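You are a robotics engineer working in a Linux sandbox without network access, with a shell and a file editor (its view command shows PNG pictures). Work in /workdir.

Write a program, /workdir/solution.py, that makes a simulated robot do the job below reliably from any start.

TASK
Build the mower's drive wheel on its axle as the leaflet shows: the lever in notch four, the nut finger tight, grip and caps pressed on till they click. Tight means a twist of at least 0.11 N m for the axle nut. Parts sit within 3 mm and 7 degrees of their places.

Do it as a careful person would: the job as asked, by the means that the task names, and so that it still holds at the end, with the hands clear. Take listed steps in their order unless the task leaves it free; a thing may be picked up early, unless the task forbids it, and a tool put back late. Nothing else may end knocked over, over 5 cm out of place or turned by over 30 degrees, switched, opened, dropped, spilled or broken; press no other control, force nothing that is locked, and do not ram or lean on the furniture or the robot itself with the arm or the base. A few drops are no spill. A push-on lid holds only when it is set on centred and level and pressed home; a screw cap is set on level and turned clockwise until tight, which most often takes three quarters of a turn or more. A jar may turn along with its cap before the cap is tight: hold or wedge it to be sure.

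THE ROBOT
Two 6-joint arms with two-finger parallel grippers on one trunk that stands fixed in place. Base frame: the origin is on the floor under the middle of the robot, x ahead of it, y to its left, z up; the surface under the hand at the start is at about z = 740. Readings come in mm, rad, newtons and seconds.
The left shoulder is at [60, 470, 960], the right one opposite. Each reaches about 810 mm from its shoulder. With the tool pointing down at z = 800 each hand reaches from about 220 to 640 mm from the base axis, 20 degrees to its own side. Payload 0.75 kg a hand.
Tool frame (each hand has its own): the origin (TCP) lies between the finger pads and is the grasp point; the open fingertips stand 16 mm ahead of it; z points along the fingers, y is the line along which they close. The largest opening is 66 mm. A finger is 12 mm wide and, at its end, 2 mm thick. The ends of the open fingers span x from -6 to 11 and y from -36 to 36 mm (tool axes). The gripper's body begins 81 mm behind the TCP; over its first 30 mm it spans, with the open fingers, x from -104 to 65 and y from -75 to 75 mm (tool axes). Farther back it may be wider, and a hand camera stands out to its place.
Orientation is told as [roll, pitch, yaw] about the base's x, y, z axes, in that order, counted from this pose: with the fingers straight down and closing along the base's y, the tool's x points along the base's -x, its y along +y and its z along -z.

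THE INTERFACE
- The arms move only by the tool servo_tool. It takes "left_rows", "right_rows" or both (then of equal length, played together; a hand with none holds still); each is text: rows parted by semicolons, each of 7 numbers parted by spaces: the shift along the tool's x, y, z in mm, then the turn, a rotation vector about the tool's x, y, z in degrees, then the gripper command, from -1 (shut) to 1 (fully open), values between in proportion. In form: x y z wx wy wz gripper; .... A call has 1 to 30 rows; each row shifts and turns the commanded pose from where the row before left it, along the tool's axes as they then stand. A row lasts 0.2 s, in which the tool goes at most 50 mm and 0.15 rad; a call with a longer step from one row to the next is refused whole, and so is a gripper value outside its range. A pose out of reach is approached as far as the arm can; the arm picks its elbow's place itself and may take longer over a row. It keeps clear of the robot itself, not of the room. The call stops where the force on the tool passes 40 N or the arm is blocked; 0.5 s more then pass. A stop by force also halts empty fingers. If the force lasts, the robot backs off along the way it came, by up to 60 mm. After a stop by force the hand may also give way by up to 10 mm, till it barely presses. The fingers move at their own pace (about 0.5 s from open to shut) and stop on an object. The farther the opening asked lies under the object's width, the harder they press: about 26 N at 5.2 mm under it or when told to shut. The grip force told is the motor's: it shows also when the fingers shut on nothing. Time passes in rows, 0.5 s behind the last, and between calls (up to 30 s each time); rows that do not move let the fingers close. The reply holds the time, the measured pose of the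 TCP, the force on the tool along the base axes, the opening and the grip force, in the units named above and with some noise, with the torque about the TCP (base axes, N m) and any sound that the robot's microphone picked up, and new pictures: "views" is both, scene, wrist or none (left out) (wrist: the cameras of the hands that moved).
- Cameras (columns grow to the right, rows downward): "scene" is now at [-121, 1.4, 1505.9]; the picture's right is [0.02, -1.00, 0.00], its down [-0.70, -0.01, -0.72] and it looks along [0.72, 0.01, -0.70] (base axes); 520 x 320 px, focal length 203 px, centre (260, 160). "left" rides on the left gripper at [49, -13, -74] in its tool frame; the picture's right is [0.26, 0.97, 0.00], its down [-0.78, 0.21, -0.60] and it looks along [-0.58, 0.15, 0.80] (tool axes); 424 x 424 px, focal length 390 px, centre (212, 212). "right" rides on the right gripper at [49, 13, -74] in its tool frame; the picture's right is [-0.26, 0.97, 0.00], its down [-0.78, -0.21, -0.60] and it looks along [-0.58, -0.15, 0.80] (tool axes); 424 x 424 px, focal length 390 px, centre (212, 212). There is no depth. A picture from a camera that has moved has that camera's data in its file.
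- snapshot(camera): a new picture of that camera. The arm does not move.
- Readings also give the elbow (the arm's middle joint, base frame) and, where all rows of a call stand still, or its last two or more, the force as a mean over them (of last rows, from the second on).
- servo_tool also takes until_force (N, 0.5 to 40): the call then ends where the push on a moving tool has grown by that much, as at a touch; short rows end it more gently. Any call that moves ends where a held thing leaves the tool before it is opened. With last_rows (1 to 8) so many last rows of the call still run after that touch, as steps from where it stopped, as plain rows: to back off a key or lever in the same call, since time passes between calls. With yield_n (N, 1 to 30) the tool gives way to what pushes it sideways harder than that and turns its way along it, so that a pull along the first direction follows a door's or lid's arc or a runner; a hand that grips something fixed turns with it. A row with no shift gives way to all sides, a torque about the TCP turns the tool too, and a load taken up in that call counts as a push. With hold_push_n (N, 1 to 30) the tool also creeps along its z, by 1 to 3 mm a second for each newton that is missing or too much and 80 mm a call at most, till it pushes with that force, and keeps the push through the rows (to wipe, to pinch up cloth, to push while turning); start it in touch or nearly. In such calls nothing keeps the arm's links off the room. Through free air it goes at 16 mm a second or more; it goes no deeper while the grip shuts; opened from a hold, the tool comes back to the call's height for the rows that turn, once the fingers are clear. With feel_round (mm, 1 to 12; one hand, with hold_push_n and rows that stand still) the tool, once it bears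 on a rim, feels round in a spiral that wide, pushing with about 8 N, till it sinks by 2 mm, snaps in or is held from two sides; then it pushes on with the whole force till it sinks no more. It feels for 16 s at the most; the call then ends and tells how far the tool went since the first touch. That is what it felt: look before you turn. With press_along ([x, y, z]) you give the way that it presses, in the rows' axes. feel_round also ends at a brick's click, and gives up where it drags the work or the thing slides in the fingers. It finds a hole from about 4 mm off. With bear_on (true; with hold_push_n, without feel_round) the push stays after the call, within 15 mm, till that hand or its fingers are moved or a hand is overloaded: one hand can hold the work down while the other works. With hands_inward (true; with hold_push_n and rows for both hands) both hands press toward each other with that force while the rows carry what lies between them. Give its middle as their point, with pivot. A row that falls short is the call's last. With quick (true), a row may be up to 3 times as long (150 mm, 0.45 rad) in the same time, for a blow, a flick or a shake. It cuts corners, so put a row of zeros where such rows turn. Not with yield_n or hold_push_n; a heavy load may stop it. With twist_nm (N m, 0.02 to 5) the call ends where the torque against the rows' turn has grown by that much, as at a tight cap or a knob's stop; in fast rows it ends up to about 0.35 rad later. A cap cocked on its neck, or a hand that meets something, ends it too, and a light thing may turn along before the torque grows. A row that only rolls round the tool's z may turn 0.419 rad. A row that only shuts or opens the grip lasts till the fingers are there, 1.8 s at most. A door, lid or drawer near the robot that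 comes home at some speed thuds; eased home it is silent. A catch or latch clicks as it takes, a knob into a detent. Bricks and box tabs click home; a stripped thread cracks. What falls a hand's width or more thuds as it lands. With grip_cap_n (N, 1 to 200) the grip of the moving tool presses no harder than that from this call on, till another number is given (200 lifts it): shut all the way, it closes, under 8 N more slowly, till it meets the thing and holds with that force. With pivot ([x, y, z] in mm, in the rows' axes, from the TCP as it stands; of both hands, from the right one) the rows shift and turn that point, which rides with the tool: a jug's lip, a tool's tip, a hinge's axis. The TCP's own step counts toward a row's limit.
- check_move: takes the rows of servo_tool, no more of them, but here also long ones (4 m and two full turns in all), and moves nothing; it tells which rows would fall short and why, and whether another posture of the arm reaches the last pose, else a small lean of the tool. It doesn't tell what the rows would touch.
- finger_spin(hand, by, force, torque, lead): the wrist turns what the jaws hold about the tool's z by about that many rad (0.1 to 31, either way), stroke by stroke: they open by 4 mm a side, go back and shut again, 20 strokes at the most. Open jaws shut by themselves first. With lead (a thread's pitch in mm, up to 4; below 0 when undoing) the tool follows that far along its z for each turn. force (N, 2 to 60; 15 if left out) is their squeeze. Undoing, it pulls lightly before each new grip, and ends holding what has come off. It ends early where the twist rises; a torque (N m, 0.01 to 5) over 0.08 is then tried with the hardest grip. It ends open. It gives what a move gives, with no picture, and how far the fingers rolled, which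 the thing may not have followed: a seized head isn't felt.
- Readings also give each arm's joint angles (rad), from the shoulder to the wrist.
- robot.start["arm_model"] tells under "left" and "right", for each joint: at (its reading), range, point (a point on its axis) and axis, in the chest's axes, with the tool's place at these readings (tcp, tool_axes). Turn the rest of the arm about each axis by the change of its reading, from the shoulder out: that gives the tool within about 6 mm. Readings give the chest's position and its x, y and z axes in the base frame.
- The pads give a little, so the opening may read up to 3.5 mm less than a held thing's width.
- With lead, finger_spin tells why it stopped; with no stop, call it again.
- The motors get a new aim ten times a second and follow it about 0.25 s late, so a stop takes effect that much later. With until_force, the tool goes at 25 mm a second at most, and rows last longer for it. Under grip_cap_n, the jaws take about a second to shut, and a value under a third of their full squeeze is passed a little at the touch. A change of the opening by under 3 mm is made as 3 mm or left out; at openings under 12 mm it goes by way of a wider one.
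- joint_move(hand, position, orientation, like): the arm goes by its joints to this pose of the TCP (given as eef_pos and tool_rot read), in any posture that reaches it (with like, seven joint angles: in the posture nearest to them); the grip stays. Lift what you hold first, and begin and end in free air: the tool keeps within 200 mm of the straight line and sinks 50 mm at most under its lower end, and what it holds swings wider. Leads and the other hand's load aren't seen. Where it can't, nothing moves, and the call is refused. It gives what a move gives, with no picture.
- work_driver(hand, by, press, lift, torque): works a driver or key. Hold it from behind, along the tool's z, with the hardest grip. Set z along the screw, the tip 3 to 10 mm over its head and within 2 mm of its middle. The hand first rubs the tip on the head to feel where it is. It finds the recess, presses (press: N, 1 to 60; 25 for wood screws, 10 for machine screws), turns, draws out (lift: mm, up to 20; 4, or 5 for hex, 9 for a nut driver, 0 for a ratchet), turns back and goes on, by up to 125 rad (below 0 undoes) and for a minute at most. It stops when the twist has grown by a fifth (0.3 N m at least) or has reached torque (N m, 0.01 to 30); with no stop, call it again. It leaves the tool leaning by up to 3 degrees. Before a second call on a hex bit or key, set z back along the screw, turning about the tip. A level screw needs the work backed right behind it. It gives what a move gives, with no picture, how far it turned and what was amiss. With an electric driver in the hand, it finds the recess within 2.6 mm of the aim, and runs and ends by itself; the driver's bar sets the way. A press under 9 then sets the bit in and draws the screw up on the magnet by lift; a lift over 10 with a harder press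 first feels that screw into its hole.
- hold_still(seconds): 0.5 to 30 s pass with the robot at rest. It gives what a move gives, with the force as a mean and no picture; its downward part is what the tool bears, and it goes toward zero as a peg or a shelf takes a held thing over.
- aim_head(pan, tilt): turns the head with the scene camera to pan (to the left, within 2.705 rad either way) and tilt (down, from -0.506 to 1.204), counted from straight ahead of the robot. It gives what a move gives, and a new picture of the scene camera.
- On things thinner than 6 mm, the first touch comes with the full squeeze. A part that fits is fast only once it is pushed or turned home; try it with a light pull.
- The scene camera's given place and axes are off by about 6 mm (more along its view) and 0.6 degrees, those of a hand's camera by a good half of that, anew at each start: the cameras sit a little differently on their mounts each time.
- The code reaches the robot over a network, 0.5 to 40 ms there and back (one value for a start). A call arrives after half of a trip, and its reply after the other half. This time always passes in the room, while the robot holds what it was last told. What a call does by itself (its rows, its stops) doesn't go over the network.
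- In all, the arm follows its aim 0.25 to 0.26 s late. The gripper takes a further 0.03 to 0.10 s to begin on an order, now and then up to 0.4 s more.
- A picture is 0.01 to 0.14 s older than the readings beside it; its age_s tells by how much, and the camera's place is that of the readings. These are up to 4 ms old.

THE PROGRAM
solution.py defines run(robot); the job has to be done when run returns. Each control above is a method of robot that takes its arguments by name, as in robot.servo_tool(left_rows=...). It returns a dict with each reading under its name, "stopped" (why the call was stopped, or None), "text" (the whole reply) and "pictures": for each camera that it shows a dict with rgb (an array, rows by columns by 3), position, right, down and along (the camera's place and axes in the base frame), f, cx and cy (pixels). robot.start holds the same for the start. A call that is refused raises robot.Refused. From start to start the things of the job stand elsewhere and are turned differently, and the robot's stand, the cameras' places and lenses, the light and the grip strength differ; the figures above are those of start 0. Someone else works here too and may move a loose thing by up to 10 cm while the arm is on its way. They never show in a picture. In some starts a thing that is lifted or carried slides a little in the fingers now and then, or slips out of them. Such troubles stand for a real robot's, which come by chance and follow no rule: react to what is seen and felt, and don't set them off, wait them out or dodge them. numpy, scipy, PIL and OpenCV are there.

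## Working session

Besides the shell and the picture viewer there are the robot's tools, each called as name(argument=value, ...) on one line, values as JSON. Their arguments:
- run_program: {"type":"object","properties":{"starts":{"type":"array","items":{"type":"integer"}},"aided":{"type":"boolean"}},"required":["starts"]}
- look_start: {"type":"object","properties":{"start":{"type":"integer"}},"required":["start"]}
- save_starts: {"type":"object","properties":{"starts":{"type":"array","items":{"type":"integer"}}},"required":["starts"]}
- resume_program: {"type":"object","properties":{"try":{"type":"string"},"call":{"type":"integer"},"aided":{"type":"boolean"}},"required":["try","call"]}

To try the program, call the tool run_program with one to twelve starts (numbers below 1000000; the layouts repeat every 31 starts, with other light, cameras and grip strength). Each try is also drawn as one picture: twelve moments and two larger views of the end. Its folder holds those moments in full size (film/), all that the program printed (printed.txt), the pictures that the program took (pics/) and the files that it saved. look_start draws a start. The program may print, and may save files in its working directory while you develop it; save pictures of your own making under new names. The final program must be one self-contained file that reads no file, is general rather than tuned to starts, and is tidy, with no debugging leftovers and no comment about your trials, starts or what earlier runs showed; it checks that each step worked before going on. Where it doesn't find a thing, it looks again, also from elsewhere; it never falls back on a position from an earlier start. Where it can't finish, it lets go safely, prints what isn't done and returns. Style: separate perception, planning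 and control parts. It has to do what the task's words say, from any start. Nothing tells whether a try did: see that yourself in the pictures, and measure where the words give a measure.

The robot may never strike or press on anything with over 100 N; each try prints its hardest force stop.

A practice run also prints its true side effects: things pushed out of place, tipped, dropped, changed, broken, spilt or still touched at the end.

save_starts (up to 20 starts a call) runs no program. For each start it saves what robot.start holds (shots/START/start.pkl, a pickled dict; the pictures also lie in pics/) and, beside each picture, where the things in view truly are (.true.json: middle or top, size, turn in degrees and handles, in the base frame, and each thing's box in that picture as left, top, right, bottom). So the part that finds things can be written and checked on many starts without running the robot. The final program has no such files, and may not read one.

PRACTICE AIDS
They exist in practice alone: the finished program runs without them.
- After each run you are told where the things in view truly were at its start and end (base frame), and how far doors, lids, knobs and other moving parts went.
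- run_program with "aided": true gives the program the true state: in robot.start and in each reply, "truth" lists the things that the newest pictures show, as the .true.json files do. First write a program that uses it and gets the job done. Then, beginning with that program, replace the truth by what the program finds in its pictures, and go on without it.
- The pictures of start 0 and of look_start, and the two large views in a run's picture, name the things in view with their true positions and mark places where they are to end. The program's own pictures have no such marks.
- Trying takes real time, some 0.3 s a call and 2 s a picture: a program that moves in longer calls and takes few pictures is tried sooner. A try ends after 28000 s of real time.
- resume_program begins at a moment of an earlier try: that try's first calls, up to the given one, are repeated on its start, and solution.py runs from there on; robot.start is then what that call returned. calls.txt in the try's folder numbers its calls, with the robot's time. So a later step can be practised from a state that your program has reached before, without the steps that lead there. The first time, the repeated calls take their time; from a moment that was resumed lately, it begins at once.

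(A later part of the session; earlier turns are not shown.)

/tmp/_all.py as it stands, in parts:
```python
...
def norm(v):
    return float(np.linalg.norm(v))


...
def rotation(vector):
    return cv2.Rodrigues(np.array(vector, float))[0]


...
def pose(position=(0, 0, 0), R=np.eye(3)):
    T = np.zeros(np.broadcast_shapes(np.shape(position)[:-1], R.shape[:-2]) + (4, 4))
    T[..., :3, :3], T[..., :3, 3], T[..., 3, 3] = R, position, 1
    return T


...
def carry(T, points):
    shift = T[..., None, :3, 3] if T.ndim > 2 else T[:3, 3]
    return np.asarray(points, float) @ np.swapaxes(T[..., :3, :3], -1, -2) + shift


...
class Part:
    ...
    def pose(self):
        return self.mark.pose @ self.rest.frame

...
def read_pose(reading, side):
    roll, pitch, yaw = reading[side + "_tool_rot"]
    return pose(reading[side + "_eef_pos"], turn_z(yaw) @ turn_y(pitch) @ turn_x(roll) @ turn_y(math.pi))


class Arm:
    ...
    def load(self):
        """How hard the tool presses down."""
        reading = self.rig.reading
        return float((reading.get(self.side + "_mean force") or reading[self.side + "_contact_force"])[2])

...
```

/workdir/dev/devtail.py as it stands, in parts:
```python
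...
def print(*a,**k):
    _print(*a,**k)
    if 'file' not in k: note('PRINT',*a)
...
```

```bash
cd /workdir && cat dev/devtail.py | head -150; cat dev/lg.py dev/sh.py
```

```text
import pickle as _pk, traceback as _tb, os as _os
np.set_printoptions(precision=1,suppress=True,linewidth=200)
LOG=[];MOVES=[];PUSHES=[];PEEK=False;LAST=99;_N=[0,0];_OUT=open('notes.txt','w')
def note(*a): print('%4d'%_N[0],*a,file=_OUT,flush=True)
def show(view,things):
    im=cv2.resize((255*(view.rgb[...,::-1]/255.)**.75).astype('u1'),None,fx=1.5,fy=1.5,interpolation=cv2.INTER_CUBIC)
    for (sh,T),col in zip(things,[(255,255,0),(255,0,255),(0,255,0)]):
        for u,v in view.project(carry(T,visible_edges(view,sh,T,[t for t in things if t[0] is not sh],pitch=5)[0]))*1.5: im[int(v-.5):int(v+1.5),int(u-.5):int(u+1.5)]=col
    im=im[::-1,::-1].copy();cv2.putText(im,str(_N[0]),(5,25),0,.9,(0,255,255),2);_os.makedirs('show',exist_ok=True);_N[1]+=1;cv2.imwrite('show/%04d_%03d.jpg'%tuple(_N),im)
class Spy:
    def __init__(s,robot): s._r=robot;s.start=robot.start;s.Refused=robot.Refused;LOG.append(('start',{},robot.start))
    def __getattr__(s,name):
        f=getattr(s._r,name)
        def g(**kw):
            r=f(**kw);_N[0]+=1;LOG.append((name,kw,{k:v for k,v in r.items() if k!='pictures'}))
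            if r['stopped']: note('STOP',r['stopped'].split('):')[-1].split(';')[0][:90])
            for l in r['text'].split('\n'):
                if 'sound' in l or 'click' in l or 'heard' in l: note('SOUND',l)
            return r
        return g
def savelog(): _pk.dump(LOG,open('log.pkl','wb'));_pk.dump(MOVES,open('moves.pkl','wb'));_pk.dump([p[:3]+({k:v for k,v in p[3].items() if k!='pictures'},)+p[4:] for p in PUSHES],open('pushes.pkl','wb'))
_run=run
_print=print
def print(*a,**k):
    _print(*a,**k)
    if 'file' not in k: note('PRINT',*a)
def run(robot):
    try: _run(Spy(robot))
    except Exception as e: note(_tb.format_exc()[-900:]);_print(repr(e)[:200])
    savelog()

RESUME=None
def _named():
    d={k:v for k,v in globals().items() if isinstance(v,Kind)}
    for k,v in list(d.items()): d['up'+k]=upright(v);d['side'+k]=on_side(v)
    d.update({'step%d'%i:s for i,s in enumerate(STEPS)});d.update({'laid%d'%i:s for i,s in enumerate(LAID_OUT)})
    d.update({'cls'+k:v for k,v in globals().items() if isinstance(v,type) and v.__module__==Kind.__module__})
    return d
import types as _ty
def _rebuild(name): 
    c=globals()[name];return c.__new__(c)
def _enc(o,memo,ids):
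    if id(o) in ids: return ('@',ids[id(o)])
    if isinstance(o,Spy): return ('@','robot')
    if id(o) in memo: return ('#',id(o))
    if type(o).__module__==Kind.__module__ and hasattr(o,'__dict__'):
        memo[id(o)]=None;memo[id(o)]=(type(o).__name__,{k:_enc(v,memo,ids) for k,v in o.__dict__.items() if k not in('edge_maps','openness')});return ('#',id(o))
    if isinstance(o,dict): return ('d',[(_enc(k,memo,ids),_enc(v,memo,ids)) for k,v in o.items()])
    if isinstance(o,(list,tuple,set)): return (type(o).__name__,[_enc(v,memo,ids) for v in o])
    return ('v',o)
def checkpoint(scout,tag=''):
    memo={};root=_enc(scout,memo,{id(v):k for k,v in _named().items()})
    _pk.dump((root,memo),open('state_%d.pkl'%_N[0],'wb'));note('CHECKPOINT',tag)
def restore(path,robot):
    root,memo=_pk.load(open(path,'rb'));names=_named();names['robot']=robot
    objs={i:_rebuild(c) for i,(c,_) in memo.items()}
    def dec(e):
        t,v=e
        if t=='@': return names[v]
        if t=='#': return objs[v]
        if t=='d': return {dec(a):dec(b) for a,b in v}
        if t=='v': return v
        return {'list':list,'tuple':tuple,'set':set}[t](dec(x) for x in v)
    for i,(c,d) in memo.items(): objs[i].__dict__.update({k:dec(v) for k,v in d.items()})
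    return dec(root)
def resumed(robot):
    import glob
    if robot.start['clock']<1: return None
    key='%.1f %s %s'%(robot.start['clock'],np.round(robot.start['left_eef_pos']),np.round(robot.start['right_eef_pos']))
    for f in sorted(glob.glob('/workdir/runs/*/state_*.pkl'),reverse=True)[:400]:
        if RESUME and not any(r in f for r in RESUME): continue
        s=restore(f,robot);r=s.rig.reading
        if abs(r['clock']-robot.start['clock'])<3 and all(norm(np.array(robot.start[side+'_eef_pos'])-r[side+'_eef_pos'])<1.5 for side in HANDS):
            _N[0]=int(f.split('_')[-1][:-4]);note('resume',f,robot.start['clock']-r['clock'],[np.array(robot.start[side+'_eef_pos'])-r[side+'_eef_pos'] for side in HANDS])
            s.rig.reading=robot.start;return s
    raise RuntimeError('no state '+key)
def truth(rig,*names):
    for t in rig.reading.get('truth',[]):
        if any(n in str(t.get('name')) for n in names): note('   TRUTH',t['centre'],'yaw',t['yaw'],'tilt',t['tilt'],'z',t['foot_top_z'][0]-740)
def keep(tag,view,what,expected,bench,rig):
    kind=getattr(what,'kind',what);_os.makedirs('keep',exist_ok=True)
    ts=[t for t in rig.reading.get('truth',[]) if t['name']==kind.name]
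    t=min(ts,key=lambda t:norm(np.array(t['centre'])-expected[:3,3])) if ts else None
    _pk.dump(dict(tag=tag,kind=kind.name,step=STEPS.index(what) if what in STEPS else None,pic=dict(rgb=view.rgb,f=view.focal,cx=view.centre[0],cy=view.centre[1]),camera=view.camera,tool=view.tool,opening=view.opening,expected=expected,
      fixture=bench.fixture.pose,built={STEPS.index(s):T for s,T in bench.built.items()},truth=t),open('keep/%04d_%s.pkl'%(_N[0],tag),'wb'))
def peek(hand):
    if not PEEK: return
    old=hand.rig.reading;r=hand.rig.call('snapshot',camera=hand.arm.side);hand.rig.reading={**old,'pictures':r['pictures'],'truth':r.get('truth',[])}
    T=hand.part_pose;ts=[t for t in r.get('truth',[]) if t['name']==hand.kind.name]
    if ts:
        t=min(ts,key=lambda t:norm(np.array(t['centre'])-T[:3,3]));note('      true',t['foot_top_z'][0]-740,'tilt',t['tilt'],'yaw',t['yaw'])
    v=hand.arm.view();show(v,[(hand.kind.shape,T)]);keep('peek',v,hand.kind,T,hand.bench,hand.rig);hand.rig.reading=old
import pickle,sys,numpy as np
np.set_printoptions(precision=1,suppress=True,linewidth=220)
L=pickle.load(open('/workdir/runs/%s/log.pkl'%sys.argv[1],'rb'));a,b=int(sys.argv[2]),int(sys.argv[3]);off=int(sys.argv[4]) if len(sys.argv)>4 else 0
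for i in range(a,b+1):
    if i-off>=len(L): break
    if 'clock' not in L[i-off][2]: continue
    n,kw,r=L[i-off];s='left' if ('left_rows' in kw or kw.get('hand')=='left') else 'right';rows=kw.get(s+'_rows','').split(';')
    print(i,s[0],len(rows),'g',rows[-1].split()[-1] if rows[-1] else n,'t',r['clock'],np.array(r[s+'_eef_pos']),'F',np.array(r[s+'_contact_force']),'T',r[s+'_wrist_torque'],'w',r[s+'_gripper_width'],r[s+'_grasp_force'],r[s+'_joint angles'])
import cv2,numpy as np,glob,sys
a,b=int(sys.argv[2]),int(sys.argv[3]);c=int(sys.argv[4]) if len(sys.argv)>4 else 4;s=int(sys.argv[5]) if len(sys.argv)>5 else 400
fs=[f for f in sorted(glob.glob('/workdir/runs/%s/show/*.jpg'%sys.argv[1])) if a<=int(f.split('/')[-1][:4])<=b]
ims=[cv2.resize(cv2.imread(f),(s,s),interpolation=cv2.INTER_AREA) for f in fs]
ims+=[ims[0]*0]*(-len(ims)%c)
cv2.imwrite('/workdir/v/b.png',np.vstack([np.hstack(ims[i:i+c]) for i in range(0,len(ims),c)]))
```

```bash
cd /workdir && python3 dev/sh.py 023_start4 728 737 4 380; python3 dev/lg.py 023_start4 733 737 | cut -c1-200; python3 - <<'E'
import pickle,glob
for r in ['023_start4','023_start11','023_start10','023_start12','023_start3']:
    print(r)
    for f in sorted(glob.glob('/workdir/runs/%s/keep/*held.pkl'%r)):
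        d=pickle.load(open(f,'rb'))
        if d['kind']=='hub cap' and d['truth']:
            t=d['truth'];print('  ',f[-13:],t['centre'],t['tilt'],t['yaw'],d['tool'][:3,3].round(),d['tool'][:3,:3].round(2)[2])
            if t['tilt']>40: break
E
```

```text
733 r 2 g -1.0000 t 1575.2 [ 292.4 -236.   778.7] F [-1.6 -0.6  1.9] T [0.12, -0.1, 0.0] w 44.9 32.4 [0.801, 0.389, 0.0, 2.096, -0.03, 0.766, -0.066]
734 r 6 g -1.0000 t 1577.0 [ 292.6 -236.   785.5] F [ 0.7 -0.5 -3. ] T [0.09, -0.04, 0.0] w 44.9 32.5 [0.801, 0.372, 0.0, 2.094, -0.031, 0.787, -0.065]
735 r 8 g -1.0000 t 1579.1 [ 292.5 -236.7  814.9] F [-0.3 -0.9 -2.7] T [0.05, -0.1, 0.02] w 44.9 33.1 [0.801, 0.293, 0.0, 2.084, -0.031, 0.876, -0.065]
736 r 28 g -1.0000 t 1585.3 [ 447.7 -106.1  873.6] F [-9.8 -6.7  3.7] T [0.0, 0.1, 0.03] w 44.6 32.6 [0.752, 0.812, 0.0, 0.932, 0.005, 1.511, 0.068]
737 r 6 g -1.0000 t 1587.5 [ 449.7 -105.   872.2] F [-2.4  2.2 15.8] T [-0.22, 0.42, -0.06] w 44.6 32.5 [0.75, 0.812, 0.0, 0.934, 0.007, 1.497, 0.063]
023_start4
   0452_held.pkl [303.0, -6.0, 795.0] 0 -120.0 [307.  -2. 817.] [ 0.13  0.   -0.99]
   0453_held.pkl [292.0, -243.0, 783.0] 0 -131.0 [ 295. -240.  805.] [ 0.13  0.   -0.99]
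   0735_held.pkl [291.0, -244.0, 795.0] 0 -131.0 [ 291. -242.  815.] [ 0.14 -0.   -0.99]
   0736_held.pkl [437.0, -118.0, 858.0] 53 -154.0 [ 448. -113.  873.] [ 0.14  0.01 -0.99]
023_start11
   0714_held.pkl [285.0, -175.0, 797.0] 1 84.0 [ 288. -173.  817.] [ 0.03 -0.01 -1.  ]
   0715_held.pkl [387.0, -114.0, 861.0] 42 118.0 [ 394. -106.  878.] [ 0.02  0.02 -1.  ]
023_start10
   0781_held.pkl [590.0, -257.0, 793.0] 0 19.0 [ 591. -254.  812.] [ 0.13 -0.01 -0.99]
   0782_held.pkl [519.0, -140.0, 849.0] 5 34.0 [ 519. -137.  868.] [ 0.11  0.01 -0.99]
   0789_held.pkl [519.0, -139.0, 842.0] 20 29.0 [ 519. -134.  860.] [ 0.18  0.02 -0.98]
   0803_held.pkl [492.0, -100.0, 857.0] 109 -11.0 [493. -93. 853.] [ 0.52 -0.   -0.85]
023_start12
   0449_held.pkl [509.0, -20.0, 791.0] 1 30.0 [507. -23. 811.] [ 0.37  0.   -0.93]
   0451_held.pkl [381.0, -269.0, 782.0] 1 166.0 [ 389. -261.  803.] [ 0.39  0.01 -0.92]
   0764_held.pkl [381.0, -267.0, 793.0] 0 165.0 [ 388. -260.  813.] [ 0.13  0.   -0.99]
   0766_held.pkl [404.0, -27.0, 858.0] 53 37.0 [403. -21. 873.] [ 0.13  0.   -0.99]
023_start3
   0693_held.pkl [593.0, -205.0, 794.0] 0 138.0 [ 596. -202.  816.] [ 0.13 -0.   -0.99]
   0695_held.pkl [471.0, -184.0, 851.0] 24 8.0 [ 475. -183.  872.] [ 0.14 -0.04 -0.99]
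   0696_held.pkl [446.0, -162.0, 850.0] 6 80.0 [ 450. -155.  870.] [ 0.53  0.05 -0.85]
```

View /workdir/v/b.png

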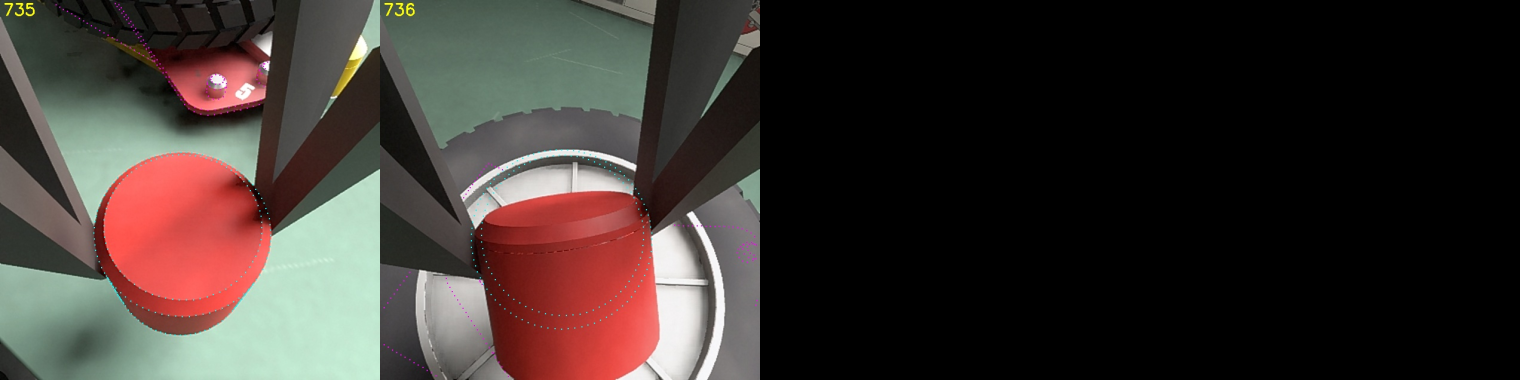

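```bash
cd /workdir && cat dev/chk.py | head -30; cat > /tmp/a.py <<'E'
import sys,pickle
sys.path.insert(0,'/workdir/dev')
from chk import *
for run,n,call in (('023_start4',725,736),('023_start11',704,715),('023_start10',None,782)):
    L=pickle.load(open('/workdir/runs/%s/log.pkl'%run,'rb'))
    name,kw,r=L[call];side='left' if 'left_rows' in kw else 'right'
    T=read_pose(L[call-1][2],side);end=read_pose(r,side)
    Ts=[]
    for row in kw[side+'_rows'].split(';'):
        v=np.array(row.split(),float);T=T@pose(v[:3],rotation(np.radians(v[3:6])));Ts.append(T)
    P=np.array([carry(T,(3,0,39)) for T in Ts]);P-=P[-1]
    print(run,[ (round(norm(p[:2])),round(p[2])) for p in P])
E
python3 /tmp/a.py
```

```text
import sys;sys.path.insert(0,'/workdir/dev')
from lib import *
load();os.chdir('/tmp');exec(open('/workdir/dev/devtail.py').read())
def state(run,n=None):
    fs=sorted(glob.glob('/workdir/runs/%s/state_*.pkl'%run),key=lambda f:int(f.split('_')[-1][:-4]))
    s=restore(fs[0] if n is None else '/workdir/runs/%s/state_%d.pkl'%(run,n),None)
    return getattr(s,'scout',s)
023_start4 [(200, -39), (200, -32), (200, -25), (200, -21), (199, -30), (186, -28), (173, -26), (161, -24), (149, -22), (137, -20), (126, -18), (115, -17), (104, -15), (94, -14), (84, -12), (74, -11), (64, -9), (55, -8), (47, -7), (39, -5), (31, -4), (23, -3), (16, -2), (9, -1), (3, 0), (0, 0), (0, 0), (0, 0)]
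023_start11 [(126, -32), (126, -20), (126, -8), (125, 4), (125, 10), (123, -2), (110, -1), (97, 0), (85, 0), (73, 1), (61, 1), (49, 1), (38, 1), (27, 1), (16, 1), (5, 0), (0, 0), (0, 0), (0, 0)]
023_start10 [(171, -51), (171, -42), (171, -33), (171, -28), (157, -30), (133, -26), (108, -21), (84, -17), (60, -12), (36, -7), (12, -2), (0, 0), (0, 0), (0, 0)]
```

```bash
cd /workdir && ls runs | tail -40 | tr '\n' ' '; for r in 023_start6 023_start7 023_start9 023_start17 023_start19; do echo "== $r"; ./st $r "hub cap" | grep -E "hub cap|held|dipped|slid|felt|down|wiggled|tamped|PRINT|SOUND" | grep -v built | cut -c1-130 | head -16; done
```

```text
017_start5 017_start6 017_start7 017_start8 017_start9 018_start0 018_start3 018_start6 018_start9 019_start0 019_start3 019_start6 019_start9 020_start0 020_start3 020_start6 020_start9 021_start6 022_start0 022_start1 022_start10 022_start17 022_start20 022_start3 022_start5 022_start6 022_start7 022_start9 023_start10 023_start11 023_start12 023_start14 023_start17 023_start19 023_start20 023_start3 023_start4 023_start6 023_start7 023_start9 == 023_start6
 734 CHECKPOINT hub cap
 734 hub cap left cost 1.7 lean 30.0 via None
 745 shut hub cap 44.7 off [-0.6 0.1 -0.2 0 0.3 -0.2]
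 747 held 0.71 240 44.7 [0.7 -0.1 0 0 0.1 -0.]
 748 held 0.46 331 44.7 [-12.8 -1.1 -11.6 -0.9 -30.5 -0.9]
 750 held 0.89 325 44.4 [-1.4 0.1 0.4 1.5 -5.5 2.9]
 751 held 0.88 325 44.4 [0. 0 -0.1 0 0 0.]
 755 dipped 75 68.1 [0.5 0.4 3.9 1.1 0 -0.3] [-1.7 7.8 1.9] 44.4 1560.4  => 67.0 t1
 757 down 65.3 [0.2 -0.4 1.1 0.3 0.1 -0.] [-0.4 4.6 3.1] 44.4 1562.0  => 65.0 t1
 773 SOUND heard: snap
 773 tamped 62.6 64.0
== 023_start7
 962 CHECKPOINT hub cap
 962 hub cap right cost 0.8 lean 22.0 via None
 970 shut hub cap 44.9 off [-1.1 0.1 -0.1 -0.4 0 0.1]
 972 held 0.81 240 44.9 [-0.4 0.1 0.3 -0.2 0.3 -0.1]
 973 held 0.87 316 44.9 [-9.2 -0.5 -5.6 0.7 -20.1 0.5]
 975 held 0.81 348 44.8 [-4.3 0.2 -4.4 -0.2 -12.4 -0.2]
 976 held 0.81 348 44.8 [0.1 0 -0.1 0 0. 0.]
 984 dipped 75 74.9 [-0.7 -0.5 10.1 0.2 0.2 0.] [-3.7 -1.8 1.7] 44.8 1951.8  => 74.0 t0
 986 slid 73.7 [0.3 0.8 8.9 0 0. -0.1] [-0.5 0.2 1.2] 44.8 1953.4  => 73.0 t0
 988 held 0.83 348 44.8 [-0.1 0 0 0. -0.1 0.]
 994 dipped 75 70.4 [-0.5 -0.3 5.6 -0.2 0.6 -0.1] [-1.6 -1.5 2.2] 44.8 1963.1  => 70.0 t1
 996 down 68.4 [0.4 0.8 3.6 0.3 0.1 -0.] [-2.2 -3. 4.4] 44.8 1964.6  => 68.0 t0
 998 wiggled 65.0 [-0.2 0.6 0.2 -0.1 -0.1 0.4] [5.1 1.5 -0.6] 44.8 1970.2  => 65.0 t0
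1012 SOUND heard: snap
1012 tamped 63.6 64.0
== 023_start9
 675 CHECKPOINT hub cap
 675 hub cap left cost 1.6 lean 30.0 via None
 685 shut hub cap 44.9 off [0.3 0 0.3 0.1 -0.2 0.1]
 687 held 0.65 240 44.9 [-0.2 -0.1 -0.5 0.1 -0.3 0.]
 689 held 0.66 240 44.9 [0.1 0.1 0.2 -0.1 0.3 -0.1]
 692 dipped 75 72.5 [-0.4 0.6 7.7 0.4 0 -0.1] [0.1 1.6 1.2] 44.9 1481.4  => 72.0 t0
 694 down 64.6 [-0.7 -0.4 -0.1 0.1 0.2 0.1] [1.4 -1.4 3.9] 44.9 1483.2  => 64.0 t0
 713 SOUND heard: snap
 713 tamped 62.6 64.0
== 023_start17
1065 CHECKPOINT hub cap
1065 hub cap left cost 1.3 lean 22.0 via None
1071 shut hub cap 45.0 off [-1.6 -0.1 0.1 0.1 0.2 0.3]
1073 held 0.9 240 45.0 [0.1 -0.1 0.1 0.1 0 0.1]
1076 held 0.9 240 45.0 [0 -0.1 0 0.1 0 0.]
1085 dipped 75 75.7 [0.1 1. 10.5 0 0.2 0.1] [-7.3 4.9 3.5] 45.0 2329.2  => 75.0 t1
1087 slid 72.4 [-0.1 0.1 7.2 0 -0.1 -0.] [-1.3 1.7 0.8] 45.0 2330.8  => 72.0 t1
1089 down 65.4 [0.7 -0.3 0.2 -0.1 -0.2 -0.] [2.9 -1.7 5.] 45.0 2332.6  => 64.0 t0
1104 SOUND heard: snap
1104 tamped 63.6 64.0
== 023_start19
 943 CHECKPOINT hub cap
 943 hub cap right cost 0.9 lean 22.0 via None
 952 shut hub cap 44.9 off [1.8 -0.2 -0.9 0.5 0.1 0.3]
 954 held 0.87 240 44.9 [-0.2 0.1 -0.7 -0.1 0.6 -0.1]
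 956 held 0.87 240 44.9 [-0.3 0 0.1 -0.1 -0.4 -0.]
 959 dipped 75 68.8 [-0.5 -0.6 3.8 -0.3 0.5 -0.3] [1.4 2.2 2.1] 44.9 1907.2  => 68.0 t1
 961 down 69.2 [0.5 0.2 4.2 -0.1 0.3 -0.2] [-1.4 -0.5 -2.7] 44.9 1908.8  => 68.0 t1
 963 wiggled 65.1 [0.7 0.2 0.1 -0.3 0 0.1] [6.5 5.9 -0.4] 44.9 1914.4  => 65.0 t0
 980 SOUND heard: snap
 980 tamped 63.0 64.0
```

```bash
cd /workdir && cat > /tmp/b.py <<'E'
import re,glob,collections,pickle,numpy as np
D=collections.defaultdict(list)
for run in sorted(glob.glob('/workdir/runs/023_*')):
    for l in open(run+'/notes.txt'):
        m=re.match(r'\s*(\d+)\s+held (\S+) (\d+)',l)
        if m:
            f=run+'/keep/%04d_held.pkl'%int(m[1])
            try:d=pickle.load(open(f,'rb'))
            except: continue
            t=d['truth']
            D[d['kind']].append((float(m[2]),run[-7:].split('t')[-1]+':'+m[1],t and t['tilt']))
for k,v in D.items():
    s=np.array([x[0] for x in v]);print(k,len(v),np.percentile(s,[0,5,25,50]).round(2),[x for x in sorted(v,key=lambda x:x[0]) if x[0]<0.5][:6])
E
python3 /tmp/b.py; ./st 023_start20 "steel washer" | grep -v -E "hunt|line up" | head -70 | cut -c1-170
```

```text
height lever 30 [0.63 0.65 0.7  0.77] []
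bronze bushing 31 [0.65 0.66 0.7  0.73] []
dust shield 33 [0.44 0.57 0.61 0.64] [(0.44, '19:50', 21)]
lever grip 32 [0.61 0.68 0.75 0.77] []
ball bearing 71 [0.44 0.59 0.68 0.73] [(0.44, '9:242', 1)]
bronze washer 27 [0.65 0.67 0.73 0.8 ] []
spacer sleeve 34 [0.56 0.59 0.64 0.69] []
pinion gear 27 [0.62 0.64 0.73 0.75] []
pinion cap 28 [0.58 0.61 0.69 0.74] []
drive wheel 32 [0.52 0.56 0.62 0.64] []
steel washer 27 [0.56 0.61 0.67 0.73] []
axle nut 27 [0.63 0.65 0.7  0.72] []
hub cap 66 [0.09 0.14 0.22 0.56] [(0.09, '12:843', 93), (0.11, '11:732', 91), (0.12, '12:825', 95), (0.14, '12:791', 95), (0.15, '12:809', 96), (0.17, '12:793', 95)]

 608 CHECKPOINT steel washer
 608 steel washer left cost 4.4 lean 7.0 via [330. 36. 740.]
 615 lower [1.2 -0.5 1.7] 1.5
 616 lower [1.1 -0.4 1.6] 0.4
 617 lower [0.9 -0.3 1.4] 1.5
 618 shut steel washer 13.9 off [0.4 0 2.8 -0.4 -0.3 0.3]
 618 PRINT the steel washer is not in the fingers, which stand at 14 mm
 622 steel washer left cost 4.4 lean 7.0 via [330. 36. 740.]
 627 lower [0.6 -0.8 -0.3] 0.1
 628 shut steel washer 20.1 off [1.2 0 0 0.2 -0.1 0.1]
 630 held 0.79 165 20.1 [0.8 -0.1 -0.1 -0.5 0.1 -0.1]
 631 held 0.86 167 20.1 [0.4 0.1 -0.6 0.2 0.8 0.]
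 637 steel washer right cost 0.2 lean 7.0 via None
 642 lower [-0.9 -3.6 -3.1] 1.2
 643 lower [-0.2 -2.1 -0.9] -2.3
 644 shut steel washer 0.0 off [1.7 0 0.8 -0.7 0.2 -0.1]
 644 PRINT the steel washer is not in the fingers, which stand at 0 mm
 648 steel washer right cost 0.2 lean 7.0 via None
 655 lower [0.6 1.2 -0.] 0.8
 656 shut steel washer 0.0 off [-0.1 0 0.2 -0.5 0.4 0.]
 656 PRINT the steel washer is not in the fingers, which stand at 0 mm
 661 steel washer right cost 0.2 lean 7.0 via None
 666 lower [0.3 0.8 -3.1] 1.8
 667 lower [0.1 0.8 -3.2] -2.0
 668 lower [0.3 0.4 -2.6] -2.3
 669 shut steel washer 0.0 off [-1.2 0 2.7 0.3 -0.2 -0.1]
 669 PRINT the steel washer is not in the fingers, which stand at 0 mm
 674 steel washer right cost 0.2 lean 7.0 via None
 679 lower [1. 0.8 1.4] 0.5
 680 lower [1.1 1. 0.8] 1.2
 681 shut steel washer 0.0 off [-0.2 0 -0.2 -0.4 -0.4 -0.1]
 681 PRINT the steel washer is not in the fingers, which stand at 0 mm
 686 steel washer right cost 0.2 lean 7.0 via None
 691 lower [0.3 0.9 0.2] 1.6
 692 shut steel washer 0.0 off [0.1 0 -0.2 -0.1 0 -0.1]
 692 PRINT the steel washer is not in the fingers, which stand at 0 mm
 696 steel washer right cost 0.2 lean 7.0 via None
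 703 lower [1. -1.1 1.1] 1.3
 704 lower [1.1 -1.2 0.9] 1.4
 705 shut steel washer 0.0 off [1.8 0 2.3 0.1 0.3 -0.3]
 705 PRINT the steel washer is not in the fingers, which stand at 0 mm
 709 steel washer right cost 0.2 lean 7.0 via None
 716 lower [0. 0.9 -1.6] 0.5
 717 lower [-0.6 -0.2 -2.8] -1.9
 718 lower [-0.8 -0.9 -2.1] -2.4
 719 shut steel washer 0.0 off [-0.6 0 2. -0.7 -0.4 -0.6]
 719 PRINT the steel washer is not in the fingers, which stand at 0 mm
 724 steel washer right cost 0.2 lean 7.0 via None
 730 lower [0.5 -0.1 -2.] 1.0
 731 lower [-0.5 -0.9 -2.2] -2.1
 732 lower [-0.4 -0.7 -1.9] -1.3
 733 STOP the held thing left the tool
 734 sync [-2.5 -0.4 0.7]
 734 shut steel washer 0.0 off [-4.8 0 16.1 0.7 0.3 -0.4]
 734 PRINT the steel washer is not in the fingers, which stand at 0 mm
 739 steel washer right cost 0.2 lean 7.0 via None
 746 lower [-0.4 -0.7 -1.7] 1.0
 747 lower [-0.2 -0.2 0.] -2.2
 748 shut steel washer 0.0 off [0.1 0 1.8 -0.2 0.7 0.4]
 748 PRINT the steel washer is not in the fingers, which stand at 0 mm
 752 PRINT Stopping: the steel washer could not be seated
 753 PRINT Not done: steel washer, axle nut, hub cap
```

```bash
cd /workdir && python3 dev/lg.py 023_start20 640 645 | cut -c1-170;python3 dev/lg.py 023_start20 729 735 | cut -c1-170; ./nt 023_start20 | awk '$1>=631 && $1<=650' | cut -c1-150; python3 - <<'E'
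import pickle
L=pickle.load(open('/workdir/runs/023_start20/log.pkl','rb'))
for i in range(630,752):
    for t in L[i][2].get('truth',[]) or []:
        if t['name']=='steel washer': print(i,t['centre'],t['tilt'],t['foot_top_z'],end=' | ')
E
python3 dev/sh.py 023_start20 630 668 4 380
```

```text
640 r 2 g 0.0303 t 1215.2 [332.7  26.3 796.1] F [-1.2 -3.4  0.6] T [0.07, -0.08, 0.0] w 33.6 0.1 [1.028, 0.923, 0.0, 0.983, 0.122, 1.201, 1.963]
641 r 7 g 0.0303 t 1217.2 [334.3  25.9 765.2] F [1.  0.8 2.3] T [-0.06, 0.05, 0.01] w 33.6 0.1 [1.023, 0.977, 0.0, 0.988, 0.133, 1.143, 1.953]
642 r 7 g 0.0303 t 1219.1 [331.6  20.2 753.3] F [-2.8 -2.   1.2] T [0.0, 0.01, -0.01] w 33.6 0.1 [1.023, 0.993, 0.0, 0.997, 0.131, 1.145, 1.953]
643 r 5 g 0.0303 t 1220.7 [332.3  21.7 755.4] F [ 4.9  6.9 -2.3] T [-0.03, 0.08, 0.02] w 33.6 0.1 [1.023, 0.991, 0.0, 0.993, 0.131, 1.143, 1.953]
644 r 2 g -1.0000 t 1221.8 [332.5  21.8 755.8] F [ 0.4  1.2 -1.8] T [0.08, -0.05, -0.02] w 0.0 24.7 [1.023, 0.991, 0.0, 0.991, 0.131, 1.143, 1.953]
645 r 3 g -1.0000 t 1223.0 [333.   22.2 756. ] F [ 0.2  1.8 -0.8] T [-0.1, -0.01, -0.01] w 0.0 25.4 [1.023, 0.991, 0.0, 0.991, 0.131, 1.143, 1.953]
729 r 3 g 0.0303 t 1389.8 [335.3  24.1 764.5] F [ 0.5 -0.6  1.5] T [-0.08, 0.05, 0.04] w 34.0 0.1 [1.025, 0.97, 0.0, 1.004, 0.119, 1.131, 1.962]
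730 r 6 g 0.0303 t 1391.6 [333.5  21.2 753.8] F [ 0.2 -1.7  1. ] T [0.0, -0.02, 0.01] w 34.0 0.2 [1.025, 0.988, 0.0, 1.007, 0.12, 1.124, 1.965]
731 r 2 g 0.0303 t 1392.6 [332.5  20.4 753.6] F [ 1.4  1.9 -2.1] T [-0.06, -0.01, 0.03] w 34.0 0.1 [1.025, 0.988, 0.0, 1.005, 0.12, 1.131, 1.965]
732 r 2 g 0.0303 t 1393.5 [332.6  20.6 753.9] F [ 1.6  2.2 -1.3] T [-0.02, 0.0, -0.01] w 34.0 0.2 [1.025, 0.988, 0.0, 1.005, 0.12, 1.131, 1.965]
733 r 2 g -1.0000 t 1394.6 [336.6  25.5 770.2] F [-0.4 -0.8  0.2] T [-0.05, 0.03, 0.0] w 0.0 24.8 [1.023, 0.962, 0.0, 1.002, 0.12, 1.133, 1.965]
734 r 1 g joint_move t 1395.4 [334.1  25.1 771. ] F [-1.8 -2.8 -1.7] T [0.07, -0.04, 0.02] w 0.0 25.1 [1.028, 0.962, 0.0, 0.997, 0.119, 1.147, 1.97]
735 r 3 g -1.0000 t 1396.5 [331.2  24.7 771.3] F [-0.9 -1.9 -1. ] T [0.09, -0.07, -0.01] w 0.0 24.8 [1.031, 0.962, 0.0, 0.997, 0.117, 1.157, 1.977]
 631 held 0.86 167 20.1 [ 0.4 0.1 -0.6 0.2 0.8 0. ]
 637 steel washer right cost 0.2 lean 7.0 via None
 642 lower [-0.9 -3.6 -3.1] 1.2
 643 lower [-0.2 -2.1 -0.9] -2.3
 644 shut steel washer 0.0 off [ 1.7 -0. 0.8 -0.7 0.2 -0.1]
 644 PRINT the steel washer is not in the fingers, which stand at 0 mm
 648 steel washer right cost 0.2 lean 7.0 via None
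630 [349.0, 206.0, 792.0] 1 [790.0, 793.0] | 631 [325.0, 34.0, 766.0] 1 [764.0, 767.0] | 632 [326.0, 33.0, 745.0] 1 [744.0, 747.0] | 633 [326.0, 34.0, 742.0] 1 [740.0, 743.0] | 634 [326.0, 34.0, 742.0] 1 [740.0, 743.0] | 635 [326.0, 34.0, 741.0] 0 [740.0, 742.0] | 636 [326.0, 34.0, 741.0] 0 [740.0, 742.0] | 637 [326.0, 34.0, 741.0] 0 [740.0, 742.0] | 638 [326.0, 34.0, 741.0] 0 [740.0, 742.0] | 639 [326.0, 34.0, 741.0] 0 [740.0, 742.0] | 640 [326.0, 34.0, 741.0] 0 [740.0, 742.0] | 641 [326.0, 34.0, 741.0] 0 [740.0, 742.0] | 642 [326.0, 34.0, 741.0] 0 [740.0, 742.0] | 643 [326.0, 34.0, 741.0] 0 [740.0, 742.0] | 644 [326.0, 34.0, 741.0] 0 [740.0, 742.0] | 645 [326.0, 34.0, 741.0] 0 [740.0, 742.0] | 646 [326.0, 34.0, 741.0] 0 [740.0, 742.0] | 647 [326.0, 34.0, 741.0] 0 [740.0, 742.0] | 648 [326.0, 34.0, 741.0] 0 [740.0, 742.0] | 649 [326.0, 34.0, 741.0] 0 [740.0, 742.0] | 650 [326.0, 34.0, 741.0] 0 [740.0, 742.0] | 651 [326.0, 34.0, 741.0] 0 [740.0, 742.0] | 652 [326.0, 34.0, 741.0] 0 [740.0, 742.0] | 653 [326.0, 34.0, 741.0] 0 [740.0, 742.0] | 654 [326.0, 34.0, 741.0] 0 [740.0, 742.0] | 655 [326.0, 34.0, 741.0] 0 [740.0, 742.0] | 656 [326.0, 34.0, 741.0] 0 [740.0, 742.0] | 657 [326.0, 34.0, 741.0] 0 [740.0, 742.0] | 658 [326.0, 34.0, 741.0] 0 [740.0, 742.0] | 659 [326.0, 34.0, 741.0] 0 [740.0, 742.0] | 660 [326.0, 34.0, 741.0] 0 [740.0, 742.0] | 661 [326.0, 34.0, 741.0] 0 [740.0, 742.0] | 662 [326.0, 34.0, 741.0] 0 [740.0, 742.0] | 663 [326.0, 34.0, 741.0] 0 [740.0, 742.0] | 664 [326.0, 34.0, 741.0] 0 [740.0, 742.0] | 665 [326.0, 34.0, 741.0] 0 [740.0, 742.0] | 666 [326.0, 34.0, 741.0] 0 [740.0, 742.0] | 667 [326.0, 34.0, 741.0] 0 [740.0, 742.0] | 668 [326.0, 34.0, 741.0] 0 [740.0, 742.0] | 669 [327.0, 35.0, 741.0] 0 [740.0, 742.0] | 670 [327.0, 35.0, 741.0] 0 [740.0, 742.0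] | 671 [327.0, 35.0, 741.0] 0 [740.0, 742.0] | 672 [327.0, 35.0, 741.0] 0 [740.0, 742.0] | 673 [327.0, 35.0, 741.0] 0 [740.0, 742.0] | 674 [327.0, 35.0, 741.0] 0 [740.0, 742.0] | 675 [327.0, 35.0, 741.0] 0 [740.0, 742.0] | 676 [327.0, 35.0, 741.0] 0 [740.0, 742.0] | 677 [327.0, 35.0, 741.0] 0 [740.0, 742.0] | 678 [327.0, 35.0, 741.0] 0 [740.0, 742.0] | 679 [327.0, 35.0, 741.0] 0 [740.0, 742.0] | 680 [327.0, 35.0, 741.0] 0 [740.0, 742.0] | 681 [327.0, 35.0, 741.0] 0 [740.0, 742.0] | 682 [327.0, 35.0, 741.0] 0 [740.0, 742.0] | 683 [327.0, 35.0, 741.0] 0 [740.0, 742.0] | 684 [327.0, 35.0, 741.0] 0 [740.0, 742.0] | 685 [327.0, 35.0, 741.0] 0 [740.0, 742.0] | 686 [327.0, 35.0, 741.0] 0 [740.0, 742.0] | 687 [327.0, 35.0, 741.0] 0 [740.0, 742.0] | 688 [327.0, 35.0, 741.0] 0 [740.0, 742.0] | 689 [327.0, 35.0, 741.0] 0 [740.0, 742.0] | 690 [327.0, 35.0, 741.0] 0 [740.0, 742.0] | 691 [327.0, 35.0, 741.0] 0 [740.0, 742.0] | 692 [326.0, 35.0, 741.0] 0 [740.0, 742.0] | 693 [326.0, 35.0, 741.0] 0 [740.0, 742.0] | 694 [328.0, 32.0, 741.0] 0 [740.0, 742.0] | 695 [328.0, 32.0, 741.0] 0 [740.0, 742.0] | 696 [328.0, 32.0, 741.0] 0 [740.0, 742.0] | 697 [328.0, 32.0, 741.0] 0 [740.0, 742.0] | 698 [328.0, 32.0, 741.0] 0 [740.0, 742.0] | 699 [328.0, 32.0, 741.0] 0 [740.0, 742.0] | 700 [328.0, 32.0, 741.0] 0 [740.0, 742.0] | 701 [328.0, 32.0, 741.0] 0 [740.0, 742.0] | 702 [328.0, 32.0, 741.0] 0 [740.0, 742.0] | 703 [328.0, 32.0, 741.0] 0 [740.0, 742.0] | 704 [328.0, 32.0, 741.0] 0 [740.0, 742.0] | 705 [328.0, 32.0, 741.0] 0 [740.0, 742.0] | 706 [328.0, 32.0, 741.0] 0 [740.0, 742.0] | 707 [328.0, 32.0, 741.0] 0 [740.0, 742.0] | 708 [328.0, 32.0, 741.0] 0 [740.0, 742.0] | 709 [328.0, 32.0, 741.0] 0 [740.0, 742.0] | 710 [328.0, 32.0, 741.0] 0 [740.0, 742.0] | 711 [328.0, 32.0, 741.0] 0 [740.0, 742.0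] | 712 [328.0, 32.0, 741.0] 0 [740.0, 742.0] | 713 [328.0, 32.0, 741.0] 0 [740.0, 742.0] | 714 [328.0, 32.0, 741.0] 0 [740.0, 742.0] | 715 [328.0, 32.0, 741.0] 0 [740.0, 742.0] | 716 [328.0, 32.0, 741.0] 0 [740.0, 742.0] | 717 [328.0, 32.0, 741.0] 0 [740.0, 742.0] | 718 [328.0, 32.0, 741.0] 0 [740.0, 742.0] | 719 [327.0, 32.0, 741.0] 0 [740.0, 742.0] | 720 [327.0, 32.0, 741.0] 0 [740.0, 742.0] | 721 [327.0, 32.0, 741.0] 0 [740.0, 742.0] | 722 [327.0, 32.0, 741.0] 0 [740.0, 742.0] | 723 [327.0, 32.0, 741.0] 0 [740.0, 742.0] | 724 [327.0, 32.0, 741.0] 0 [740.0, 742.0] | 725 [327.0, 32.0, 741.0] 0 [740.0, 742.0] | 726 [327.0, 32.0, 741.0] 0 [740.0, 742.0] | 727 [327.0, 32.0, 741.0] 0 [740.0, 742.0] | 728 [327.0, 32.0, 741.0] 0 [740.0, 742.0] | 729 [327.0, 32.0, 741.0] 0 [740.0, 742.0] | 730 [327.0, 32.0, 741.0] 0 [740.0, 742.0] | 731 [327.0, 32.0, 741.0] 0 [740.0, 742.0] | 732 [327.0, 32.0, 741.0] 0 [740.0, 742.0] | 733 [327.0, 32.0, 741.0] 0 [740.0, 742.0] | 734 [327.0, 32.0, 741.0] 0 [740.0, 742.0] | 735 [327.0, 32.0, 741.0] 0 [740.0, 742.0] | 736 [327.0, 32.0, 741.0] 0 [740.0, 742.0] | 737 [327.0, 32.0, 741.0] 0 [740.0, 742.0] | 738 [327.0, 32.0, 741.0] 0 [740.0, 742.0] | 739 [327.0, 32.0, 741.0] 0 [740.0, 742.0] | 740 [327.0, 32.0, 741.0] 0 [740.0, 742.0] | 741 [327.0, 32.0, 741.0] 0 [740.0, 742.0] | 742 [327.0, 32.0, 741.0] 0 [740.0, 742.0] | 743 [327.0, 32.0, 741.0] 0 [740.0, 742.0] | 744 [327.0, 32.0, 741.0] 0 [740.0, 742.0] | 745 [327.0, 32.0, 741.0] 0 [740.0, 742.0] | 746 [327.0, 32.0, 741.0] 0 [740.0, 742.0] | 747 [327.0, 32.0, 741.0] 0 [740.0, 742.0] | 748 [327.0, 32.0, 741.0] 0 [740.0, 742.0] | 749 [327.0, 32.0, 741.0] 0 [740.0, 742.0] | 750 [327.0, 32.0, 741.0] 0 [740.0, 742.0] | 751 [327.0, 32.0, 741.0] 0 [740.0, 742.0] | 
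```

View /workdir/v/b.png

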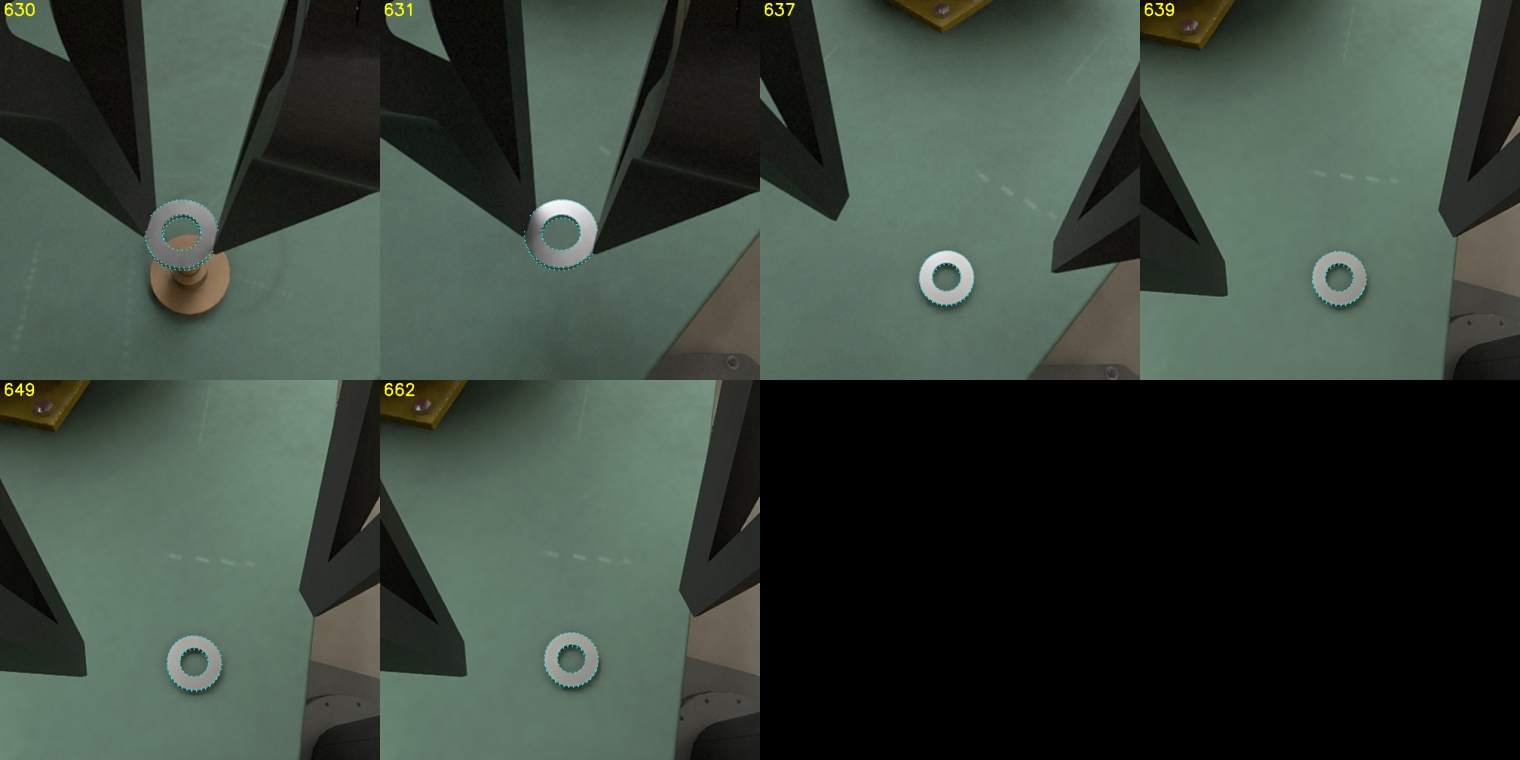

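```bash
cd /workdir && ./st 023_start14 "axle nut" | grep -v -E "hunt|line up|fixture" | head -60 | cut -c1-150
```

```text
 569 CHECKPOINT axle nut
 569 axle nut left cost 1.4 lean 30.0 via None
 577 lower [1.1 -2.5 -0.] 1.4
 578 shut axle nut 16.2 off [1.9 0 1. -0.3 -1. -0.9]
 580 held 0.79 183 16.2 [0.3 0.1 -0.1 -0.1 0.1 -0.6]
 582 held 0.8 182 16.2 [-0.1 0 0. 0 -0.5 0.3]
 591 dipped 95 95.5 [-3.6 0.6 12.1 0.6 1.4 -0.3] [-4.8 4.6 6.5] 16.2 1144.4  => 95.0 t1
 593 slid 97.7 [2.9 -3.3 14.3 -0.4 -0.4 -0.] [3.6 -4.4 -0.9] 16.2 1146.3  => 97.0 t1
 595 held 0.81 183 16.2 [-0.1 0 0.3 -0.2 -0.4 0.5]
 599 dipped 95 91.8 [0 -0.6 8.4 0 0.5 0.2] [-1.1 2.6 4.7] 16.2 1153.2  => 92.0 t0
 604 sweep right [0. 175.9 -9.1]
 606 nut 0.3 171 [-0.3 -0.1 0.2 0 0 -0.4] 92.0
 606 TRUTH [484.0, -63.0, 808.0] yaw -85.0 tilt 180 z 63.0
 612 lower [-0.6 -0.7 -2.5] 1.4
 613 lower [-0.6 -0.5 -2.1] -2.7
 614 lower [-0.4 -0.2 -0.9] -2.6
 620 lower [1.1 0.2 3.1] 1.0
 621 lower [1.2 0.1 2.7] 2.3
 622 lower [1. -0.2 0.4] 2.1
 630 lower [-0.4 -0.6 -1.4] 0.7
 631 lower [0.2 -0.1 0.] -2.5
 633 PRINT the fingers do not get hold of the nut on the axle
 637 built axle nut 0.27 0.27 86 [0.1 0 -3.1 -0.7 0.4 2.3]
 637 TRUTH [484.0, -63.0, 808.0] yaw -85.0 tilt 180 z 63.0
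 638 built axle nut 0.34 0.34 71 [0.1 -0.1 -2.7 0.9 0.7 -0.5]
 638 TRUTH [484.0, -63.0, 808.0] yaw -85.0 tilt 180 z 63.0
 639 built axle nut 0.39 0.39 141 [0.1 -0.5 11.1 2. 0.9 38.4]
 639 TRUTH [484.0, -63.0, 808.0] yaw -85.0 tilt 180 z 63.0
 692 PRINT the axle nut is not found
 694 built axle nut 0.32 0.32 89 [0 0 -1.9 -1.3 0.8 28.4]
 694 TRUTH [484.0, -63.0, 808.0] yaw -85.0 tilt 180 z 63.0
 695 built axle nut 0.26 0.26 142 [0. 0 15. -1. 0.3 14.8]
 695 TRUTH [484.0, -63.0, 808.0] yaw -85.0 tilt 180 z 63.0
 696 built axle nut 0.35 0.35 130 [-0.1 0 0.3 0.3 -2. -0.3]
 696 TRUTH [484.0, -63.0, 808.0] yaw -85.0 tilt 180 z 63.0
 750 PRINT the axle nut is not found
 752 built axle nut 0.36 0.36 135 [0 0.1 7.9 2. 1.7 27.5]
 752 TRUTH [484.0, -63.0, 808.0] yaw -85.0 tilt 180 z 63.0
 753 built axle nut 0.28 0.28 91 [0. 0 -2.8 -0.2 1.5 15.2]
 753 TRUTH [484.0, -63.0, 808.0] yaw -85.0 tilt 180 z 63.0
 754 built axle nut 0.34 0.34 131 [-0.1 0.1 4.9 0.7 -0.1 -0.1]
 754 TRUTH [484.0, -63.0, 808.0] yaw -85.0 tilt 180 z 63.0
 773 closer axle nut 0.46 0.0
 776 closer axle nut 0.46 0.36
 805 PRINT the axle nut is not found
 807 built axle nut 0.29 0.29 136 [0.1 0 14.4 -0.2 0.6 13.4]
 807 TRUTH [484.0, -63.0, 808.0] yaw -85.0 tilt 180 z 63.0
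 809 built axle nut 0.33 0.33 146 [0.1 0 14.7 0.5 1.1 29.]
 809 TRUTH [484.0, -63.0, 808.0] yaw -85.0 tilt 180 z 63.0
 810 built axle nut 0.32 0.32 90 [0. 0 -3.3 0.4 0.7 45.]
 810 TRUTH [484.0, -63.0, 808.0] yaw -85.0 tilt 180 z 63.0
 867 PRINT the axle nut is not found
 869 built axle nut 0.27 0.27 134 [0.1 0 9.2 0.3 1.9 15.2]
 869 TRUTH [484.0, -63.0, 808.0] yaw -85.0 tilt 180 z 63.0
 871 built axle nut 0.36 0.36 149 [0. 0 15. 0.9 0.8 29.9]
 871 TRUTH [484.0, -63.0, 808.0] yaw -85.0 tilt 180 z 63.0
 872 built axle nut 0.32 0.32 125 [0.1 0 5.8 -0.9 0.2 15.9]
 872 TRUTH [484.0, -63.0, 808.0] yaw -85.0 tilt 180 z 63.0
 921 PRINT the axle nut is not found
```

```bash
cd /workdir && python3 dev/lg.py 023_start14 597 606 | cut -c1-130; python3 - <<'E'
import pickle
L=pickle.load(open('/workdir/runs/023_start14/log.pkl','rb'));last=None
for i in range(595,612):
    for t in L[i][2].get('truth',[]) or []:
        if t['name']=='axle nut' and (t['centre'],t['tilt'])!=last: last=(t['centre'],t['tilt']);print(i,t['centre'],t['tilt'],t['foot_top_z'],end=' | ')
E
echo; for r in 3 4 6 7 9 10 11 12 17 19; do echo -n "$r: "; ./st 023_start$r "axle nut" | awk '/sweep/{exit} 1' | grep -E "dipped|slid|felt|down|wiggled" | tail -2 | awk '{printf "%s %s %s (%s) F %s | ", $2,$3,$4,$(NF-1),$(NF-5)}'; echo; done; python3 dev/sh.py 023_start14 595 639 4 380
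```

```text
597 l 3 g -1.0000 t 1150.1 [449.6 -50.4 856.3] F [ 1.1 -1.5 -1.9] T [0.0, -0.08, 0.04] w 16.2 29.2 [0.84, 0.895, 0.0, 0.923, 0.379
598 l 3 g -1.0000 t 1151.2 [451.2 -51.5 857.7] F [ 1.5 -2.  -0.7] T [0.05, 0.05, -0.05] w 16.2 28.8 [0.84, 0.895, 0.0, 0.923, 0.38
599 l 7 g -1.0000 t 1153.2 [450.6 -51.4 848.9] F [-1.1  2.6  4.7] T [0.12, 0.08, 0.0] w 16.2 28.9 [0.84, 0.909, 0.0, 0.923, 0.386,
601 l 3 g -1.0000 t 1154.3 [451.  -51.6 849.7] F [-11.8   9.3   0.2] T [0.14, 0.23, -0.17] w 16.2 29.2 [0.838, 0.913, 0.0, 0.913, 
602 l 3 g -1.0000 t 1155.4 [454.1 -51.5 853.3] F [-4.2  4.  -0.7] T [0.05, 0.03, -0.03] w 16.2 29.3 [0.834, 0.913, 0.0, 0.902, 0.3
603 l 2 g -0.2424 t 1156.3 [455.7 -52.4 854.1] F [ 0.  -0.8 -0.3] T [0.1, 0.08, -0.03] w 25.2 0.0 [0.834, 0.913, 0.0, 0.902, 0.386
604 l 5 g -0.2424 t 1157.8 [460.  -52.1 867.5] F [ 0.6  0.1 -3.4] T [-0.1, -0.04, 0.0] w 25.2 0.0 [0.829, 0.906, 0.0, 0.873, 0.372
605 l 24 g -0.2424 t 1163.9 [255.6 470.3 964.5] F [ 3.8 -0.2  0. ] T [-0.04, -0.12, 0.01] w 25.2 0.0 [-0.017, -0.482, 0.0, 2.354, 
606 r 25 g -0.1515 t 1169.4 [445.3 -61.9 875.4] F [-4.4 -3.8 -0.5] T [0.08, -0.07, -0.01] w 28.1 0.0 [0.805, 0.822, 0.0, 0.901, 0.
595 [451.0, -67.0, 847.0] 1 [841.0, 852.0] | 596 [453.0, -67.0, 846.0] 2 [841.0, 851.0] | 597 [449.0, -65.0, 844.0] 1 [839.0, 849.0] | 598 [451.0, -66.0, 846.0] 1 [840.0, 851.0] | 599 [450.0, -65.0, 837.0] 0 [832.0, 842.0] | 602 [454.0, -65.0, 841.0] 0 [836.0, 846.0] | 603 [484.0, -63.0, 808.0] 180 [803.0, 813.0] | 
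3: dipped 95 91.1 (92.0) F 4.] | 
4: dipped 95 91.5 (92.0) F 1.9] | 
6: dipped 95 92.8 (93.0) F 0.8] | 
7: dipped 95 94.1 (95.0) F 1.] | slid 91.8 [-0.7 (93.0) F 0.9] | 
9: dipped 95 91.8 (92.0) F 1.5] | 
10: dipped 95 92.1 (92.0) F 4.5] | 
11: dipped 95 92.2 (92.0) F 0.3] | 
12: dipped 95 92.6 (92.0) F 5.5] | 
17: dipped 95 91.5 (92.0) F -0.4] | 
19: dipped 95 91.7 (92.0) F 1.2] | 
```

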